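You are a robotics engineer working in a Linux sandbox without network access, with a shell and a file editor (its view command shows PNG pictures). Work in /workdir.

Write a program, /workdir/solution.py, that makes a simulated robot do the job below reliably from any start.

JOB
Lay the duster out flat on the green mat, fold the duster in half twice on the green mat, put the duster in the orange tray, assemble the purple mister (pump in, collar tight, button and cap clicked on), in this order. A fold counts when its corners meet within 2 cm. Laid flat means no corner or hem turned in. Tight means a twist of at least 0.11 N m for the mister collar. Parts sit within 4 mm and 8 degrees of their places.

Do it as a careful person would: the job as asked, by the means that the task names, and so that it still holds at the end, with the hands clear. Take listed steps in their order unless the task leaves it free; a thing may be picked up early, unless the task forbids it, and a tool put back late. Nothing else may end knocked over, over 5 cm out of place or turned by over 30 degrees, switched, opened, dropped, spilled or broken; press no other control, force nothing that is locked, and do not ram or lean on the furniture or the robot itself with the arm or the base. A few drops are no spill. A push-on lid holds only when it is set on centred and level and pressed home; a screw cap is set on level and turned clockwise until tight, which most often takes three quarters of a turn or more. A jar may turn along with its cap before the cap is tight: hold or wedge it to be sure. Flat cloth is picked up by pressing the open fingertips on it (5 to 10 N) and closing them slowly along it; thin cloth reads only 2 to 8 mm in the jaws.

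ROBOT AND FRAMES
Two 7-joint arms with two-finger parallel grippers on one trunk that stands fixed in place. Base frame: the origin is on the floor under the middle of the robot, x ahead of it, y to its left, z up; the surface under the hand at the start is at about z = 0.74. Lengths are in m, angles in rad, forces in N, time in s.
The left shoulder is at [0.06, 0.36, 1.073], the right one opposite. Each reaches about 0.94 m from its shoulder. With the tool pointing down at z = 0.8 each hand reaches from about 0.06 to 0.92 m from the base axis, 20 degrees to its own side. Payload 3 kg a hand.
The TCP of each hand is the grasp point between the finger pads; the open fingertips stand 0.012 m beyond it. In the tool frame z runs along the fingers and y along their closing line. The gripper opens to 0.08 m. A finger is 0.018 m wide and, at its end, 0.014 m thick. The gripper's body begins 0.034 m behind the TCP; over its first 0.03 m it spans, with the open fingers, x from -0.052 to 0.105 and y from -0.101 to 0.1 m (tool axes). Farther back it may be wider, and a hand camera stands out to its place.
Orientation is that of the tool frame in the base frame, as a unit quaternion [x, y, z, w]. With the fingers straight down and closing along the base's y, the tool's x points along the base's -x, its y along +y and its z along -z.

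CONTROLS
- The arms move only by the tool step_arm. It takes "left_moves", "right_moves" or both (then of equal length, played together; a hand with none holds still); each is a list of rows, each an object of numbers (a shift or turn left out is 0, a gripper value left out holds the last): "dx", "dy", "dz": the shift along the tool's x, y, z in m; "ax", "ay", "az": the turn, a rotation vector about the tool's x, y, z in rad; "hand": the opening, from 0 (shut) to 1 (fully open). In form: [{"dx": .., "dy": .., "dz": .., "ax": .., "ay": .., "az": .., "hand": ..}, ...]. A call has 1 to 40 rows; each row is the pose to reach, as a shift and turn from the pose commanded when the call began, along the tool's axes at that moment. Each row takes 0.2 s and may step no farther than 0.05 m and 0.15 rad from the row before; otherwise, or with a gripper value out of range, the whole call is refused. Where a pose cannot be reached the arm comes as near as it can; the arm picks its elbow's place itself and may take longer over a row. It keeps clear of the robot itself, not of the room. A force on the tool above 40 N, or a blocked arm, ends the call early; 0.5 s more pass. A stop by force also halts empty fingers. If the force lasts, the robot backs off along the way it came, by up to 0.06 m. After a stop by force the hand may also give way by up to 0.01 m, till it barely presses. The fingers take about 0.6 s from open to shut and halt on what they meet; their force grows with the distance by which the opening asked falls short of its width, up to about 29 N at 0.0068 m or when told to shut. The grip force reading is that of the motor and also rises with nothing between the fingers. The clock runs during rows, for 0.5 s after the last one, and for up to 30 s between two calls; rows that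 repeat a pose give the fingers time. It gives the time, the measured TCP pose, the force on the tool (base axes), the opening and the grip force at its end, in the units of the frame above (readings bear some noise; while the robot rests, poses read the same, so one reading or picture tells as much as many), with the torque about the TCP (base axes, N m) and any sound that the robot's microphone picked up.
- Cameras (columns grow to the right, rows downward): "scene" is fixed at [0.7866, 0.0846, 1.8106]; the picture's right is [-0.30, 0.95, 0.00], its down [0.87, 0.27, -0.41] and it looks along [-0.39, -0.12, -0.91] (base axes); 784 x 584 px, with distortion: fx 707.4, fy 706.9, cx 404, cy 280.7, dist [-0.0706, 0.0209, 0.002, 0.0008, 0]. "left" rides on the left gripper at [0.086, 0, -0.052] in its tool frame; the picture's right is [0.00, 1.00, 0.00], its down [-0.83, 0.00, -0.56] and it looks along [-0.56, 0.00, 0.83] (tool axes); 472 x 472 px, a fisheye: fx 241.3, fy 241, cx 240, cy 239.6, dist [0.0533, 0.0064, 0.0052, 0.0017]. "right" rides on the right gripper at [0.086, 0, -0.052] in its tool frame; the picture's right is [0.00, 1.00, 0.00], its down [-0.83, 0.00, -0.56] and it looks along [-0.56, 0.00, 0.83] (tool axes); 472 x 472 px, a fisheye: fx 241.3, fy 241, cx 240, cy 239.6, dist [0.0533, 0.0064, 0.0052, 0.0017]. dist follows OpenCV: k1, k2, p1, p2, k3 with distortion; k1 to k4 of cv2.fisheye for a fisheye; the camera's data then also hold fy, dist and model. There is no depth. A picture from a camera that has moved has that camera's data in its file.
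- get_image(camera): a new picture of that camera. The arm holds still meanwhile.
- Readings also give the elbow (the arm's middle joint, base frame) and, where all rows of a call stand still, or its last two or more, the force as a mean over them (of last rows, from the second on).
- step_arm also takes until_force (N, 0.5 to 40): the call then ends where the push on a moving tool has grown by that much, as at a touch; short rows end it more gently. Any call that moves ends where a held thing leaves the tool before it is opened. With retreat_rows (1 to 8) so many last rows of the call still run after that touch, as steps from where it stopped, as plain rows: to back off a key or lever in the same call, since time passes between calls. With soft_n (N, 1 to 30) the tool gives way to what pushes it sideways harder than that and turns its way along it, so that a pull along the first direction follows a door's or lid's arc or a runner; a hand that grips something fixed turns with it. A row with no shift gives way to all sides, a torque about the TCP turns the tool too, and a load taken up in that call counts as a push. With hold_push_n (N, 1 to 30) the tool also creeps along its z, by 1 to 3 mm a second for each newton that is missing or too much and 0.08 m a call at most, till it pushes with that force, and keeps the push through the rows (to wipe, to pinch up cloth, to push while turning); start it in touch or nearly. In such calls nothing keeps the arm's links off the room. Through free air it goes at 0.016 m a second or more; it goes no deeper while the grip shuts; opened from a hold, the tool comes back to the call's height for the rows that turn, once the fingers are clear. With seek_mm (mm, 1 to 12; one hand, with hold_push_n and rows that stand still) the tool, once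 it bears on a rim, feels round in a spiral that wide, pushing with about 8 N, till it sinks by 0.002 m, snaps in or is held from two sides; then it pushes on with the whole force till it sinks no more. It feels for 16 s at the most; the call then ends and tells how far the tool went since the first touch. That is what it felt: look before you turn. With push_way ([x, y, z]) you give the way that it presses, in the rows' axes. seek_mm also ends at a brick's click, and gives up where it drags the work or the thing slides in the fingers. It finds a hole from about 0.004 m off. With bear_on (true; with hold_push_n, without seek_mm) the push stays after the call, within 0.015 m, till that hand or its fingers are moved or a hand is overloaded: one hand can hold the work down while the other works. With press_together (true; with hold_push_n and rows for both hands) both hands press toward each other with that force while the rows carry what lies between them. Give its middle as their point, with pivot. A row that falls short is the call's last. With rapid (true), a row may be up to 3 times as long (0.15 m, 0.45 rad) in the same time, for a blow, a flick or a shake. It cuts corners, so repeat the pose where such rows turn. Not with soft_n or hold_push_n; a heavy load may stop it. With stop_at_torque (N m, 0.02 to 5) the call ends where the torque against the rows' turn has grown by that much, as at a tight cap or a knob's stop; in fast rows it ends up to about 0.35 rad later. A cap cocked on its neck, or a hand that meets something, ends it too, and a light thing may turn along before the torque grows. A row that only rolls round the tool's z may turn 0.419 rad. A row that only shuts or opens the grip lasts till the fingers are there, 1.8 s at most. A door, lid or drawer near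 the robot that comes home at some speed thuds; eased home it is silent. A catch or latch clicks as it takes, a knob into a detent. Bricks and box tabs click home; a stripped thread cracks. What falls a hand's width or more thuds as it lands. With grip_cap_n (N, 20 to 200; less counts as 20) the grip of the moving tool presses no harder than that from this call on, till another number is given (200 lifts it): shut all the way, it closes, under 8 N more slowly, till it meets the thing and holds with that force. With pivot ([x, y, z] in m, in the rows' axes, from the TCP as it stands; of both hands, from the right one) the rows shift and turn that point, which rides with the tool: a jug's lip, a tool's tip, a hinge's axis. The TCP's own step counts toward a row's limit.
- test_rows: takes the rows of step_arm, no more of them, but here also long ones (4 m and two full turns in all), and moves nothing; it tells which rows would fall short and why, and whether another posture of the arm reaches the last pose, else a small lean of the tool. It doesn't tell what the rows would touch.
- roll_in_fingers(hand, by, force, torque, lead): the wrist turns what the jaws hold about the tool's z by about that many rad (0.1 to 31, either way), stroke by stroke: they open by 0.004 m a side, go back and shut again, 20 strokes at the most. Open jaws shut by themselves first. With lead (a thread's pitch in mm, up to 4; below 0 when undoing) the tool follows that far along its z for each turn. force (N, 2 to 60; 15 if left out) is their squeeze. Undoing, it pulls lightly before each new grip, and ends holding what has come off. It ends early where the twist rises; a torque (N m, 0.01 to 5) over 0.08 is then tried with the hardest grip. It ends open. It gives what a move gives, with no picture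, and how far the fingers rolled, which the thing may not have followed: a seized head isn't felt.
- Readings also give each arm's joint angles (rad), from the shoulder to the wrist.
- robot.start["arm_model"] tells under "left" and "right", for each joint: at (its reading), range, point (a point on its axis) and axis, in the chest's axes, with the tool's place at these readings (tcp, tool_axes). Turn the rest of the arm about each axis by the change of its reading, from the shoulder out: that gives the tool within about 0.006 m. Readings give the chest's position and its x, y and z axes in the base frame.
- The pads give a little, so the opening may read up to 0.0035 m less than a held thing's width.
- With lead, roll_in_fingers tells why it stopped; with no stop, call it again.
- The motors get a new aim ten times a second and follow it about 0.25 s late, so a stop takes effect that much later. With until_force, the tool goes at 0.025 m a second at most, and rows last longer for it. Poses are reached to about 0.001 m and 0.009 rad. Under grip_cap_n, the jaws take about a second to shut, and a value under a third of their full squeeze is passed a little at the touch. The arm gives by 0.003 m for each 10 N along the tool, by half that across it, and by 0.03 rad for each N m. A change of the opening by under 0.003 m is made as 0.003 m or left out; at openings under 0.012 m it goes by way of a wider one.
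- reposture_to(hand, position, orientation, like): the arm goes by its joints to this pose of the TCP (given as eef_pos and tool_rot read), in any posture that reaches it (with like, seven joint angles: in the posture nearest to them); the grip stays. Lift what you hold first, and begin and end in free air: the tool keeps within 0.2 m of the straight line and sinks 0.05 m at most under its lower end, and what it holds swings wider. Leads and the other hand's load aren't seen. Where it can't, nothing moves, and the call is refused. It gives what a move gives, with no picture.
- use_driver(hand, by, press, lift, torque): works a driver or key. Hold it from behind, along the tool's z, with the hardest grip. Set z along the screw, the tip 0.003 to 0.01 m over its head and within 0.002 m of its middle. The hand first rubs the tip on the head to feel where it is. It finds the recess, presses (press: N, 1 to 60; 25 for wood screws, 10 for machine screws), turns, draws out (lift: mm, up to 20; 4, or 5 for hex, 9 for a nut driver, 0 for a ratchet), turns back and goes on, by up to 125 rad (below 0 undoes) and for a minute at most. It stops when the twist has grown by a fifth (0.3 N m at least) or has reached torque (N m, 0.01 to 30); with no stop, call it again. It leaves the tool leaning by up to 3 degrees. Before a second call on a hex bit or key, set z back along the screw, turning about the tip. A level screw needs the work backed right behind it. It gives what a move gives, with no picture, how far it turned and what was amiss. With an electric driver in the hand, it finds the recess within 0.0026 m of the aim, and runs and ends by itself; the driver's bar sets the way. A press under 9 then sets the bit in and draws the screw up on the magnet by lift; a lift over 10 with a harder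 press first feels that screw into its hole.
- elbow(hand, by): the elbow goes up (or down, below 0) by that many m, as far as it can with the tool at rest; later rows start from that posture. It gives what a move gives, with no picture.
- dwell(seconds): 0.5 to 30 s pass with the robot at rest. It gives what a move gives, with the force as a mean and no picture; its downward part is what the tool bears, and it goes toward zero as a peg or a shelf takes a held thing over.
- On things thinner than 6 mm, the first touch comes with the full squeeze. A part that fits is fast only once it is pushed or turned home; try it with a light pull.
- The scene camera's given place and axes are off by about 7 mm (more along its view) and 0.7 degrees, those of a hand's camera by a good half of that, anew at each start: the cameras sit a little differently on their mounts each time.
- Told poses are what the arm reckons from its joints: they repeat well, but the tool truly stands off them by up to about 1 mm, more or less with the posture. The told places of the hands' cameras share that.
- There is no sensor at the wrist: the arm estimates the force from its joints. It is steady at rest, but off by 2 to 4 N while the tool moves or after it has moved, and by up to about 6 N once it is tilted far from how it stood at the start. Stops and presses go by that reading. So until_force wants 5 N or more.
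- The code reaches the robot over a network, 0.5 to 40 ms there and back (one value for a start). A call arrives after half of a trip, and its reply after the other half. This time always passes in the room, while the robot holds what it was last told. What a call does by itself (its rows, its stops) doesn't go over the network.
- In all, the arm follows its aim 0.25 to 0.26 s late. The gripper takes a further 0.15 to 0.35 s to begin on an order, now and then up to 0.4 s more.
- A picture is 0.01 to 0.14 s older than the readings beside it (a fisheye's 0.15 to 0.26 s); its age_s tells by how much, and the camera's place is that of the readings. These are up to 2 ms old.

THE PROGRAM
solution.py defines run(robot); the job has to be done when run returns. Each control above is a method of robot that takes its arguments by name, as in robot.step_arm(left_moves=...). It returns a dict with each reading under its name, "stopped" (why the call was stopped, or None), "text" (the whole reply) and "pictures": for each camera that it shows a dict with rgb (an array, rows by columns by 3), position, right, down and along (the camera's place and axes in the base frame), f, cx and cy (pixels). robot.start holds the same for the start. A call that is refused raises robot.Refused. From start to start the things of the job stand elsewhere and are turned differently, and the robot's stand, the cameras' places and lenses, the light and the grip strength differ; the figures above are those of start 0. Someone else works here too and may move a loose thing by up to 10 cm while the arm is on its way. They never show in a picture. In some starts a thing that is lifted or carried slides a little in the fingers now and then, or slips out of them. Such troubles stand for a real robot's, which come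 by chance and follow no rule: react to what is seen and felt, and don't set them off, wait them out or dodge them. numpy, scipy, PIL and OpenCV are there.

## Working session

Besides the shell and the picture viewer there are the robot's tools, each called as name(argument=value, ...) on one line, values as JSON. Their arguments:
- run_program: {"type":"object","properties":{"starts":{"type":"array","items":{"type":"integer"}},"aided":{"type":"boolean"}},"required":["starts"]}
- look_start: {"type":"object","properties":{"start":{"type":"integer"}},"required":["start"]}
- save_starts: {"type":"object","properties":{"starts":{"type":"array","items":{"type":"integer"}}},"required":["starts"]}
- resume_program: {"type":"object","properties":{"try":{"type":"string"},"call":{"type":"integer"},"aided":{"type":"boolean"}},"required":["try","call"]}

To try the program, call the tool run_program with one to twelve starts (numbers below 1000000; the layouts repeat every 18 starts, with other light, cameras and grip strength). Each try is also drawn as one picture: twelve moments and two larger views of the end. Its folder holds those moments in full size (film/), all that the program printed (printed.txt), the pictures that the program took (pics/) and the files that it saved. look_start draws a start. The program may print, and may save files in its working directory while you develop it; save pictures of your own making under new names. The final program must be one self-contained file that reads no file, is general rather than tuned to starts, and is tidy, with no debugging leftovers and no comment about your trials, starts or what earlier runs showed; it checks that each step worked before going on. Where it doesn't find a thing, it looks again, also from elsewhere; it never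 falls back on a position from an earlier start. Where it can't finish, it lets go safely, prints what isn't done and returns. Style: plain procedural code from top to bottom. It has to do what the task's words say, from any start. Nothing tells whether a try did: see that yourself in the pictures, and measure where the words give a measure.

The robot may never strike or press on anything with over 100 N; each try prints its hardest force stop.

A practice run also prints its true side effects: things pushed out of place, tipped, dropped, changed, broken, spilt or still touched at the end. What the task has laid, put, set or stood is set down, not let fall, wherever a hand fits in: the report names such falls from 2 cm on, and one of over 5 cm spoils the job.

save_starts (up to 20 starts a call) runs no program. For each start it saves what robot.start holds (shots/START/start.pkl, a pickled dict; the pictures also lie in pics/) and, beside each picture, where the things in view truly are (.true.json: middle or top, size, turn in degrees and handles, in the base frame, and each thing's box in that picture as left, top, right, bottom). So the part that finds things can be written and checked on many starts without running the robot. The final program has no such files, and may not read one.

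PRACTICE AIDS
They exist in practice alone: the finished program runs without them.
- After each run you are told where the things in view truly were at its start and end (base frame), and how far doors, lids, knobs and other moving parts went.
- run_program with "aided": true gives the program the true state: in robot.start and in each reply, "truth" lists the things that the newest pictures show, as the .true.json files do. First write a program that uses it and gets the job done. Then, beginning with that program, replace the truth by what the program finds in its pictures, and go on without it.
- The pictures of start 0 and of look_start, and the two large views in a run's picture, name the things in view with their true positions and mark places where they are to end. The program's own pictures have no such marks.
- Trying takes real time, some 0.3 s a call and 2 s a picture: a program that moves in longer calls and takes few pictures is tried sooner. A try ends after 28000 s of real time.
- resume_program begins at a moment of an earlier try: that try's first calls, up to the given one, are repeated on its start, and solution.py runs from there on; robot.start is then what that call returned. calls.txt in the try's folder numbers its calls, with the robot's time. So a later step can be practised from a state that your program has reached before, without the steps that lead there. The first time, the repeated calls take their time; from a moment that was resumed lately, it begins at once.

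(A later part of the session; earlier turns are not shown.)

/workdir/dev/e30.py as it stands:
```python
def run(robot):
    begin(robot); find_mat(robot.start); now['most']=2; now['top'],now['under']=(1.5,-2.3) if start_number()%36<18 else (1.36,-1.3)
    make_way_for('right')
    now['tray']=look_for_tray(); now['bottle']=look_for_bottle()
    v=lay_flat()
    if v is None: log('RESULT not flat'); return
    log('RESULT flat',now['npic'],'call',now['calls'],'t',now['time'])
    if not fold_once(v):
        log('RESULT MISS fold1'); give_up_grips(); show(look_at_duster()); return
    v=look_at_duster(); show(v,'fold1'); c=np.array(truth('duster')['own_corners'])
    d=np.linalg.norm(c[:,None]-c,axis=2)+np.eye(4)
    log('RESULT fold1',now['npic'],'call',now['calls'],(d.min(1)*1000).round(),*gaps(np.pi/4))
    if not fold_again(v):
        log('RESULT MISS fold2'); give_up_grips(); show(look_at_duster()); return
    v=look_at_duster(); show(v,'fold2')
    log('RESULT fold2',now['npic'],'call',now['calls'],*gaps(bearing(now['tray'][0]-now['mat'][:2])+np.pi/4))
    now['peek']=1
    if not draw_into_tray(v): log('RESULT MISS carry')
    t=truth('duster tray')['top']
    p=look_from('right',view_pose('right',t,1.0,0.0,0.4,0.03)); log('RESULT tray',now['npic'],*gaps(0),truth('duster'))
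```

```bash
cd /workdir; wc -l src/*.py dev/devhead.py dev/e30.py
```

```text
  233 src/10_motion.py
   31 src/15_hand.py
  127 src/20_camera.py
  109 src/30_mat.py
   78 src/40_cloth_see.py
  474 src/50_cloth_move.py
  239 src/60_mister_see.py
  466 src/70_mister_move.py
   38 dev/devhead.py
   20 dev/e30.py
 1815 total
```

```bash
cd /workdir; cat src/50_cloth_move.py
```

```text
# ---------------------------------------------------------------- handling the duster

DUSTER = 0.30                   # its side
WIDE = 0.056                    # the opening for a pinch that can be smoothed out again
HEM_INSET, END_INSET = 0.042, 0.02
FLAP = 0.045                    # so much of a pinched hem hangs below the fingertips
TOUCH = MAT_TOP + TIP + 0.002   # the TCP's height with the fingertips on one layer
LIGHT = (0.002, 0.0, -0.002, -0.003)
FIRM = (-0.002, -0.003, -0.0035)
CLUTTER = 0.803                 # beside the mat the hands stay above this height


def at_mat(x, y):
    mat = now["mat"]
    return mat[:2] + x * heading(mat[2]) + y * heading(mat[2] + np.pi / 2)


def is_clear(q):
    """Whether the hand's body keeps off the bottle and above what stands beside the mat."""
    points = body_points(q)
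    beside = np.abs((points[:, :2] - now["mat"][:2]) @ heading(now["mat"][2] + np.pi / 2)) > now["mat"][3] + 0.006
    near = np.linalg.norm(points[:, :2] - now["bottle"][:2], axis=1) < 0.036
    return not ((beside & (points[:, 2] < CLUTTER)) | (near & (points[:, 2] < 0.885))).any()


def reachable(hand, q):
    """The pose, leaning as far as the arm needs, and raised so that the hand's body clears the mat."""
    q = leaned_to_reach(hand, q)
    return shifted(q, [0, 0, max(0.0, MAT_TOP + 0.012 - body_points(q)[:, 2].min())])


def pinch_pose(hand, xy, yaws, pitches=(0.1, 0.0, 0.22, -0.12, -0.25)):
    """The first pose with one of these yaws and pitches in which the hand can pinch at xy; None if there is none."""
    for yaw in yaws:
        for pitch in pitches:
            q = unwound(hand, pose(xy, TOUCH + 0.007 * max(0.0, abs(pitch) - 0.1), yaw, pitch))
            if can_reach(hand, q) and is_clear(q):
                return q
    return None


def corner_pose(hand, tip, along, inward, insets=(END_INSET, HEM_INSET)):
    """The pose on a corner with the fingers closing across its hem; along leads from the tip along that hem."""
    return pinch_pose(hand, tip + insets[0] * along + insets[1] * inward, bearing(along) + np.array([0.0, 0.12, -0.12, 0.24, -0.24]))


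def holding(hands, least=0.0011):
    return all(least < opening(hand) < 0.02 for hand in hands)


def press_along(poses, step, widths=None):
    """Fingertips on cloth meet brief jolts; the move is taken up again after them."""
    for _ in range(3):
        if not follow({hand: [q] for hand, q in poses.items()}, step, 0.14, widths, rest=1):
            break


def pinch(poses, heights=FIRM, width=WIDE, least=0.0017):
    """Set the open fingertips on the cloth and close them, at each of these heights in turn till all hands have cloth."""
    if any(q is None for q in poses.values()):
        log("MISS no pinch pose", poses)  #dev
        return False
    if travel({hand: shifted(q, [0, 0, 0.04]) for hand, q in poses.items()}, widths=dict.fromkeys(poses, width), rest=1):
        return False
    empty = list(poses)
    for number, height in enumerate(heights):
        if number:
            set_jaws(dict.fromkeys(empty, width))
        else:
            follow({hand: [shifted(poses[hand], [0, 0, 0.012])] for hand in empty}, 0.03, 0.14)
        for _ in range(4):
            if max(map(opening, empty)) > 0.014:
                press_along({hand: shifted(poses[hand], [0, 0, height]) for hand in empty if opening(hand) > 0.014}, 0.005)
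            if not set_jaws(dict.fromkeys(empty, 0.0))["stopped"]:
                break
        log("PINCH", height, [(hand, float(tool(hand)[2].round(4)), opening(hand), now[hand + "_force"][2]) for hand in empty])  #dev
        empty = [hand for hand in poses if not holding([hand], least)]
        if not empty:
            break
    return holding(poses)


def lift(hands, by=0.08):
    return follow({hand: [leaned_to_reach(hand, shifted(tool(hand), [0, 0, by]))] for hand in hands}, 0.04, 0.14)


def let_go(hands, width=0.04):
    """Open and rise. Shutting and opening once more frees cloth that clings to a pad."""
    set_jaws(dict.fromkeys(hands, width))
    lift(hands)
    set_jaws(dict.fromkeys(hands, 0.0))
    set_jaws(dict.fromkeys(hands, width))


def look_at_duster():
    travel({"right": parking("right")})
    return cloth_view(look_from("left", view_pose("left", now["mat"][:2], 1.14, 0.0, 0.4)))


def hanging_shape(shots, top):
    """The points under the hand at which all the pictures show the duster."""
    line = np.arange(-0.15, 0.15, 0.004)
    points = np.stack(np.meshgrid(top[0] + line, top[1] + line, top[2] - np.arange(0.1, 0.42, 0.004), indexing="ij"), -1)
    votes, empty = 0, False
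    for shot in shots:
        red, blue, _ = tints(shot["rgb"])
        woven = grown(closed(opened((red > 0.3) & (blue > -0.2) & (blue < 0.25), 1), 13), 1)
        pixels = project(shot, points)
        seen, hit = in_sight(shot, pixels), sample(woven.astype(np.uint8), pixels) > 0
        votes, empty = votes + (seen & hit), empty | (seen & ~hit)
    labels, count = ndimage.label((votes >= 2) & ~empty, np.ones((3, 3, 3)))
    sizes = np.bincount(labels.ravel())[1:]
    return points[labels == 1 + np.argmax(sizes)] if count and sizes.max() > 300 else None


def take_any_edge(view, attempt):
    """The left hand pinches the outline: of a heap anywhere, else a little way from a corner."""
    depth = ndimage.distance_transform_edt(view["mask"]) * view["cell"]
    places = cell_places(view)
    middle, ring = places[view["mask"]].mean(0), places[(np.abs(depth - min(0.026, 0.8 * depth.max())) < 0.001) & on_mat(places, 0.015)]
    spots = [tip["at"] + 0.105 * tip[way] for tip in cloth_tips(view) if is_corner(tip) for way in ("ahead", "behind")]
    way = heading((2.2, 1.0, 3.3, 0.2)[attempt % 4])
    spread = cloth_area(view) > 0.4 * DUSTER ** 2
    costs = np.linalg.norm(ring - max(spots, key=lambda spot: spot @ way), axis=1) if spread and spots else -ring @ way
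    for spot in ring[np.argsort(costs)[::40]]:
        q = pinch_pose("left", spot, bearing(middle - spot) + np.add.outer([0.0, 0.3, -0.3, 0.7, -0.7, 1.2, -1.2], [0.0, np.pi]).ravel())
        if q is not None:
            return pinch({"left": q}, *((FIRM, 0.045) if spread and attempt else (LIGHT, 0.034)))
    return False


def take_lowest_corner():
    """The left hand hangs the duster up and the right one takes its lowest point, which is a corner."""
    top = leaned_to_reach("left", pose(at_mat(-0.05, 0.0), now["top"], -1.2))
    move("left", shifted(tool("left"), [0, 0, 0.12]), unwound("left", top), step=0.06)
    if not holding(["left"]):
        return False
    shots = []
    for yaw in (0.6, 2.1, 1.35):
        swing("right", view_pose("right", top[:2], top[2] - 0.23, yaw, -0.75, 0.28))
        set_jaws({"right": FULL_OPEN})
        shots.append(picture("right"))
    shape = hanging_shape(shots, top)
    if shape is None or not holding(["left"]):
        return False
    lowest = shape[:, 2].min()
    tip = shape[shape[:, 2] < lowest + 0.003]
    tip = tip[np.argmin(np.linalg.norm(tip - tip.mean(0), axis=1))]
    grip = shape[(np.abs(shape[:, 2] - lowest - 0.022) < 0.005) & (np.linalg.norm(shape - tip, axis=1) < 0.045)].mean(0)
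    log("HANG", top[:3], "lowest", shape[shape[:, 2] < lowest + 0.003].mean(0), "grip", grip, truth("duster"))  #dev
    goal = pose(grip[:2], grip[2], 1.7, now["under"])
    swing("right", shifted(goal, -0.11 * axes(goal)[:, 2] - 0.01 * UP))
    creep("right", shifted(goal, -0.02 * axes(goal)[:, 2] - 0.01 * UP), goal, rest=1)
    set_jaws({"right": 0.0})
    log("TAKEN", opening("left"), opening("right"), truth("duster"))  #dev
    return holding(HANDS)


def held_pair(middle, way, z, span, pitches=(0.0, 0.0)):
    """The two hands' poses, side by side and facing this way, with their cameras outward."""
    return {hand: reachable(hand, pose(middle + SIDE[hand] * span / 2 * heading(way + np.pi / 2), z, way - SIDE[hand] * np.pi / 2, pitch))
            for hand, pitch in zip(HANDS, pitches)}


def move_pair(steps, *limits, hands=HANDS, **options):
    return follow({hand: [unwound(hand, step[hand]) for step in steps] for hand in hands}, *limits, **options)


def hands_apart():
    return float(np.linalg.norm(tool("left")[:3] - tool("right")[:3]))


def laying_arc(start, end, high, low):
    """Places and heights along which hanging cloth is drawn onto a top, its lower end first and always a little taut."""
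    return [(start + (end - start) * share, low + (high - low) * (1 - share ** 1.5)) for share in np.linspace(0.0, 1.0, 12)]


def hang_up(there):
    """Both hands lift the duster clear of the mat and bring it to these poses. Tells whether they still hold it."""
    here, there = {hand: tool(hand) for hand in HANDS}, {hand: unwound(hand, there[hand]) for hand in HANDS}
    lines = [(poses["left"] - poses["right"])[:2] for poses in (here, there)]
    ready = []
    for share in np.linspace(0.1, 1.0, 6):
        between = {hand: here[hand] + share * (there[hand] - here[hand]) for hand in HANDS}
        middle = (between["left"] + between["right"])[:2] / 2
        span = np.linalg.norm(lines, axis=1) @ [1 - share, share]
        half = span / 2 * heading(bearing(lines[0]) + share * wrap(bearing(lines[1]) - bearing(lines[0])))
        ready.append({hand: reachable(hand, np.r_[middle + SIDE[hand] * half, there[hand][2] + 0.05, between[hand][3:]]) for hand in HANDS})
    stop = move_pair(ready + [there], 0.05, 0.2, rest=2)
    log("READY", stop, opening("left"), opening("right"), truth("duster"))  #dev
    return not stop and holding(HANDS)


def pull_taut(most):
    """The hands move apart till the cloth pulls. Returns the span at which it is just slack."""
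    half = (tool("left") - tool("right"))[:3] * max(0.0, most / hands_apart() - 1) / 2
    before = hands_apart()  #dev
    follow({hand: [shifted(tool(hand), SIDE[hand] * half)] for hand in HANDS}, 0.003, 0.14, until_force=5)
    log("TAUT", round(before, 4), round(hands_apart(), 4), now["left_force"], now["right_force"], opening("left"), opening("right"))  #dev
    return hands_apart() - 0.005


def lay_down(arc):
    """Both hands follow the arc. Tells whether they still hold the duster."""
    stop = move_pair(arc, 0.045, 0.14)
    log("LAID", stop, opening("left"), opening("right"), now["left_force"], now["right_force"], truth("duster"))  #dev
    if now.get("peek"): picture("left"); picture("right")  #dev
    return not stop and holding(HANDS)


def put_hem_down(hands, forward):
    """The hem hangs from the pinch as a flap; drawing back on the way down lays it out ahead."""
    steps = ((0.003, 0.017), (0.02, 0.027), (0.04, 0.037))
    follow({hand: [shifted(tool(hand), np.r_[-back * forward, -down]) for back, down in steps] for hand in hands}, 0.012, 0.14)
    let_go(hands, 0.03)


def tug(corners):
    """Shut fingertips press on the very corners and draw them along the mat; corners gives each hand's pose and shift."""
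    poses = {hand: q for hand, (q, _) in corners.items()}
    if travel({hand: shifted(q, [0, 0, 0.03]) for hand, q in poses.items()}, 0.9, dict.fromkeys(poses, 0.0), rest=1):
        return
    follow({hand: [shifted(q, [0, 0, 0.01])] for hand, q in poses.items()}, 0.03, 0.14)
    press_along({hand: shifted(q, [0, 0, -0.001]) for hand, q in poses.items()}, 0.005)
    press_along({hand: shifted(q, np.r_[by, -0.001]) for hand, (q, by) in corners.items()}, 0.01)
    log("TUGGED", {h: c[1].round(3) for h, c in corners.items()}, [now[h + "_force"] for h in corners], truth("duster"))  #dev
    lift(list(poses))


def slack_places(view, drawn):
    """The hem that was drawn this way is slack. Returns for each hand a pose on its corner and the way that this has to go or,
    with the corners in their places, the same for the spot where a hem bows in the most. Returns also how much is amiss."""
    edges = cloth_edges(view, 4)
    if len(edges) < 4:
        return {}, np.inf
    number = int(np.argmax([np.cos(edge["inward"] - drawn) for edge in edges]))
    smooth, _, slack, _ = edges[number:] + edges[:number]
    if min(edge["length"] for edge in edges) < DUSTER - 0.1 or abs(smooth["length"] - DUSTER) > 0.014 or not all(map(is_corner, smooth["tips"])):
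        return {}, np.inf
    out, middle = heading(smooth["inward"]), (smooth["tips"][0]["at"] + smooth["tips"][1]["at"]) / 2
    places, amiss = {}, 0.0
    for tip, side in zip(slack["tips"], (-1, 1)):
        aside = heading(smooth["inward"] + side * np.pi / 2)
        hand, need = "left" if aside[1] > 0 else "right", middle + DUSTER * out + DUSTER / 2 * aside - tip["at"]
        places[hand] = (corner_pose(hand, tip["end"], -aside, -out, (0.009, 0.011)), need + 0.004 * (out + aside))
        amiss = max(amiss, need @ out, need @ aside, 0.5 * np.linalg.norm(need))
    if amiss < 0.009:
        bows = [((edge["tips"][0]["edge"] - edge["tips"][0]["at"]) @ heading(edge["inward"]), edge) for edge in edges]
        bow, edge = max(bows, key=lambda one: one[0].max())
        spot, inward, amiss = edge["tips"][0]["edge"][np.argmax(bow)], heading(edge["inward"]), bow.max()
        hand = "left" if spot[1] > now["mat"][1] - 0.05 else "right"
        yaws = edge["inward"] + np.array([1, -1]) * np.pi / 2
        places = {hand: (pinch_pose(hand, spot + 0.011 * inward, yaws), -(amiss + 0.004) * inward)}
    return (places, amiss) if amiss > 0.008 and all(q is not None for q, _ in places.values()) else ({}, np.inf)


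def give_up_grips():
    """Lower whatever the hands hold onto the middle of the mat, and let go."""
    set_jaws({hand: 0.0 if opening(hand) < 0.02 else opening(hand) for hand in HANDS}, 3)
    hand = "left" if holding(["left"]) else "right"
    other = "left" if hand == "right" else "right"
    let_go([other])
    if holding([hand]):
        travel({other: parking(other)}, 1.08)
        steps = [pose(at_mat(x, 0.0), z, -SIDE[hand] * 1.2) for x, z in ((0.06, 1.17), (0.04, 1.0), (-0.06, 0.78))]
        move(hand, raised(hand, tool(hand), 1.12), *[unwound(hand, reachable(hand, q)) for q in steps], step=0.05)
    let_go([hand])


def take_second_corner():
    """Laid down by both hands, the duster is a triangle. Its tip is the corner next to the right hand's."""
    taut, way = np.clip(hands_apart(), 0.22, 0.4), 0.12
    span = min(taut, 0.29)
    end = at_mat(-0.125, -0.115) + span / 2 * heading(way + np.pi / 2)
    move_pair([held_pair(end + 0.12 * heading(way), way, 1.15, taut)], 0.05, 0.2, rest=2)
    arc = [held_pair(middle, way, z, span) for middle, z in laying_arc(end + 0.28 * heading(way), end, 1.01, 0.8)]
    if not hang_up(arc[0]) or not lay_down(arc[1:]):
        return False
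    set_jaws({"left": 0.04})
    aside = shifted(pose(at_mat(-0.135, -0.125), 0.815, np.pi / 2), [0, 0, 0, 0, 0.1, -0.35])
    creep("left", shifted(tool("left"), [0.03, 0, 0.1]), step=0.04)
    swing("right", aside)
    view = cloth_view(look_from("left", view_pose("left", at_mat(0.01, 0.1), 1.14, -0.3, 0.4)))
    tips = [] if view is None else [tip for tip in cloth_tips(view) if is_corner(tip, 2.0)]
    tips = [tip for tip in tips if 0.17 < np.linalg.norm(tip["at"] - aside[:2]) < 0.32 and tip["behind"] @ unit(aside[:2] - tip["at"]) > 0.8]
    log("APEX", now["npic"], [(t["at"] - now["mat"][:2], t["angle"], np.linalg.norm(t["at"] - aside[:2])) for t in tips], truth("duster"))  #dev
    if not tips:
        return False
    tip = min(tips, key=lambda tip: bearing(tip["at"] - aside[:2]))
    inward = heading(bearing(tip["behind"]) - np.pi / 2)
    return pinch({"left": corner_pose("left", tip["at"], tip["behind"], inward)})


def hem_grips(view, inward):
    """The two hands' poses on the ends of the hem from which the duster lies this way; None if they can't take it."""
    rim = cloth_rim(view)
    first, last = (np.argmax(rim @ heading(inward + side * 0.75 * np.pi)) for side in (1, -1))
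    hem = np.roll(rim, -first, 0)[:(last - first) % len(rim)]
    if np.linalg.norm(rim[last] - rim[first]) < 0.19:
        return None
    hem = hem[len(hem) // 5:-len(hem) // 5]
    along = np.linalg.svd(hem - hem.mean(0), full_matrices=False)[2][0]
    along, inward = along * np.sign(along[1]), along[::-1] * [1, -1]
    inward = inward * np.sign(inward @ (rim.mean(0) - hem.mean(0)))
    line = np.arange(-46, 47) * view["cell"]
    offsets = np.stack(np.meshgrid(line, line, indexing="ij"), -1)
    pads = (np.abs(offsets @ along) < END_INSET - 0.002) & (np.abs(offsets @ inward) < HEM_INSET - 0.002)
    places = cell_places(view)
    places = places[(cv2.erode(view["mask"].astype(np.uint8), pads.astype(np.uint8)) > 0) & on_mat(places, 0.012)]
    if len(places) < 100:
        return None
    poses = {hand: pinch_pose(hand, places[np.argmax(places @ (SIDE[hand] * along - inward))],
                              bearing(-SIDE[hand] * along) + np.array([0.0, 0.12, -0.12, 0.24, -0.24])) for hand in HANDS}
    log("HEM", round(float(np.linalg.norm(rim[last] - rim[first])), 3), round(bearing(inward), 2), {h: None if q is None else (q[:2] - now["mat"][:2]).round(3) for h, q in poses.items()})  #dev
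    if any(q is None for q in poses.values()) or np.linalg.norm((poses["left"] - poses["right"])[:2]) < 0.16:
        return None
    return poses


def spread_out(drawn):
    """The hands hold a hem by its ends. They hang the duster up and draw it this way onto the mat, so that the trailing hem lies smooth."""
    ahead = np.cos(drawn)
    start = at_mat(np.clip(now["mat"][0] - 0.2 * ahead, 0.31, 0.845) - now["mat"][0], 0.02)
    if lift(HANDS, 0.12) or not hang_up(held_pair(start, 0.0, 1.0, max(0.2, hands_apart() - 0.012), (0.1, 0.1))):
        return False
    span = pull_taut(DUSTER - 0.025)
    if not lay_down([held_pair(middle, 0.0, z, span, (0.1, 0.1)) for middle, z in laying_arc(start, at_mat(0.09 * ahead, 0.02), 1.0, TOUCH + FLAP)]):
        return False
    put_hem_down(HANDS, heading(drawn))
    return True


def is_square(view, sides, slack):
    """Whether the duster lies on the mat with four clean corners and sides of these lengths."""
    edges = cloth_edges(view)
    lengths = np.sort([edge["length"] for edge in edges])
    return (len(edges) == 4 and all(is_corner(edge["tips"][0]) and edge["stray"] < slack + 0.004 for edge in edges)
            and np.abs(lengths - np.repeat(sorted(sides), 2)).max() < slack and on_mat(cloth_rim(view), -0.004).all())


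def lay_flat():
    """Returns the view of the flat duster, or None."""
    hangings, passes, tugs, drawn, before = 0, 0, 0, None, np.inf
    while True:
        view = look_at_duster()
        show(view)  #dev
        if view is None or is_square(view, (DUSTER, DUSTER), 0.011):
            return view
        spread = drawn is not None and cloth_area(view) > 0.47 * DUSTER ** 2
        places, amiss = slack_places(view, drawn) if spread and tugs < 4 else ({}, np.inf)
        poses = hem_grips(view, drawn) if spread and passes < 5 else None
        if places and amiss < 0.75 * before + 0.008:
            tug(places)
            tugs, before, done = tugs + 1, amiss, True
        elif poses:
            passes, tugs, before = passes + 1, 0, np.inf
            if not pinch(poses) and max(map(opening, HANDS)) < 0.02:
                let_go(HANDS, WIDE)
                continue
            drawn = np.pi - drawn
            done = holding(HANDS) and spread_out(drawn)
        elif hangings < now.get("most", 12):
            hangings, passes, tugs, drawn, before = hangings + 1, 0, 0, 0.0, np.inf
            done = take_any_edge(view, hangings - 1) and take_lowest_corner() and take_second_corner() and spread_out(drawn)
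        else:
            return None
        if not done:
            log("MISS")  #dev
            give_up_grips()
            drawn = None


def middle_line(view, facing):
    """The middles of the duster's left and right edges, for one who faces this way, and the way from the right one to the left."""
    edges = sorted(cloth_edges(view, 4), key=lambda edge: np.sin(edge["inward"] - facing))
    left, right = ((edge["tips"][0]["at"] + edge["tips"][1]["at"]) / 2 for edge in (edges[0], edges[-1]))
    return left, right, unit(left - right)


def hang_and_lay(span, middle, way, draw, pitches, layers):
    """The hands lift the line that they hold till the halves hang together. Facing this way, they lay these down by drawing that way."""
    hang = MAT_TOP + TIP + DUSTER / 2 - 0.022
    end, low = middle + (DUSTER / 4 - 0.022) * heading(draw), TOUCH + 0.002 * layers + 0.002
    arc = [held_pair(place, way, z, span, pitches) for place, z in laying_arc(end - 0.165 * heading(draw), end, hang + 0.008, low)]
    line = (tool("left") - tool("right"))[:2]
    lifted = held_pair(tool("right")[:2] + line / 2, bearing(line) - np.pi / 2, hang + 0.03, span, pitches)
    if move_pair([lifted], 0.04, 0.14) or not hang_up(arc[0]) or not lay_down(arc[1:]):
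        return False
    let_go(HANDS, 0.03)
    return True


def fold_once(view):
    left, right, across = middle_line(view, 0.0)
    poses = {"left": pinch_pose("left", left - 0.017 * across, [bearing(-across)]),
             "right": pinch_pose("right", right + 0.017 * across, [bearing(across)])}
    return pinch(poses, FIRM, 0.045) and hang_and_lay(hands_apart() - 0.006, at_mat(-0.025, -0.005), np.pi / 4, -0.75 * np.pi, (0.1, 0.1), 2)


def fold_again(view):
    """A pinch takes the top layer only. So the right hand lifts the first fold, which raises a ridge of both layers for the left hand."""
    left, right, across = middle_line(view, -np.pi / 4)
    ridge = pinch_pose("left", left - 0.018 * across, [bearing(-across)], (-0.55,))
    fold = pinch_pose("right", right + 0.008 * across, [bearing(across)], (-0.33,))
    if ridge is None or fold is None:
        return False
    if travel({"left": shifted(ridge, np.r_[0.04 * across, 0.06]), "right": shifted(fold, [0, 0, 0.06])}, widths={"left": 0.07}):
        return False
    if not pinch({"right": fold}, FIRM, 0.045) or creep("right", shifted(fold, [0, 0, 0.072])):
        return False
    if creep("left", shifted(ridge, [0, 0, 0.06]), shifted(ridge, [0, 0, 0.021]), rest=1):
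        return False
    if now.get("peek"): picture("left")  #dev
    set_jaws({"left": 0.0})
    if now.get("peek"): picture("left")  #dev
    span = hands_apart() - 0.003
    middle = at_mat(np.clip(now["tray"][0][0] - now["mat"][0] - 0.17, -0.03, 0.05), -0.02)
    way = bearing(now["tray"][0] - middle) + np.pi / 4
    return holding(HANDS) and hang_and_lay(span, middle, way, way, (-0.2, -0.33), 4)


# ---------------------------------------------------------------- the tray

TRAY_SIDE, TRAY_RIM, TRAY_FLOOR = 0.21, 0.775, 0.744


def look_for_tray():
    """The tray's middle and turn, or None."""
    spots = [at_mat(0.12, -0.3), at_mat(0.0, -0.5), at_mat(0.15, -0.55), at_mat(0.1, 0.0)]
    for _ in range(6):
        spot = spots.pop(0) if spots else None
        if spot is None:
            break
        view = top_view(look_from("right", view_pose("right", spot, 1.15, 0.0, 0.28, 0.07)), spot, 0.4, TRAY_RIM, 0.002)
        red, blue, _ = tints(view["rgb"])
        for patch in patches(opened((red > 0.28) & (blue < -0.55) & view["seen"], 4), 1500)[:1]:
            box = to_world(view, cv2.boxPoints(cv2.minAreaRect(outline(patch))))
            log("TRAYBOX", now["npic"], box.mean(0), np.linalg.norm(box - np.roll(box, 1, 0), axis=1), truth("duster tray"))  #dev
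            if np.abs(np.linalg.norm(box - np.roll(box, 1, 0), axis=1) - TRAY_SIDE).max() < 0.014:
                return box.mean(0), wrap(4 * bearing(box[1] - box[0])) / 4
            spots.insert(0, box.mean(0))
    return None


def off_tray(points):
    """How far outside the tray's rim these points lie."""
    middle, turn = now["tray"]
    return np.maximum(*(np.abs((points[..., :2] - middle) @ heading(turn + side)) for side in (0.0, np.pi / 2))) - TRAY_SIDE / 2


def draw_into_tray(view):
    """Hung from one hand, the folded duster would collapse. So the right hand takes the corner where all layers join,
    and draws the duster low over the tray's rim and on to its far corner."""
    middle, turn = now["tray"]
    tips = [edge["tips"][0] for edge in cloth_edges(view, 4)]
    tip = min(tips, key=lambda tip: np.linalg.norm(tip["at"] - middle))
    inward = bearing(np.mean([one["at"] for one in tips], 0) - tip["at"])
    q = pinch_pose("right", tip["end"] + 0.017 * heading(inward), [inward], (0.0, 0.1, 0.2))
    travel({"left": parking("left")})
    if not pinch({"right": q}, FIRM, 0.066):
        return False
    if now.get("peek"): picture("right")  #dev
    way = bearing(middle - q[:2])
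    diagonal = way - wrap(4 * (way - turn - np.pi / 4)) / 4
    bend, end = middle - 0.05 * heading(way), middle + 0.088 * heading((way + 3 * diagonal) / 4)
    line = np.r_[np.linspace(q[:2], bend, 14)[1:], np.linspace(bend, end, 8)[1:]]
    heights = np.interp(-off_tray(line), [-0.07, -0.03, 0.035, 0.07], [0.766, 0.798, 0.798, 0.774])
    heights[-7:] = np.minimum.accumulate(heights[-7:])
    steps = [unwound("right", leaned_to_reach("right", pose(place, z, inward))) for place, z in zip(line, heights)]
    while now.get("peek") and len(steps) > 6:  #dev
        stop = creep("right", *steps[:7]); steps = steps[7:]; picture("right"); log("DRAWN", now["npic"], stop, opening("right"), truth("duster"))  #dev
    done = not creep("right", *steps) and holding(["right"])
    let_go(["right"], 0.024)
    return done
```

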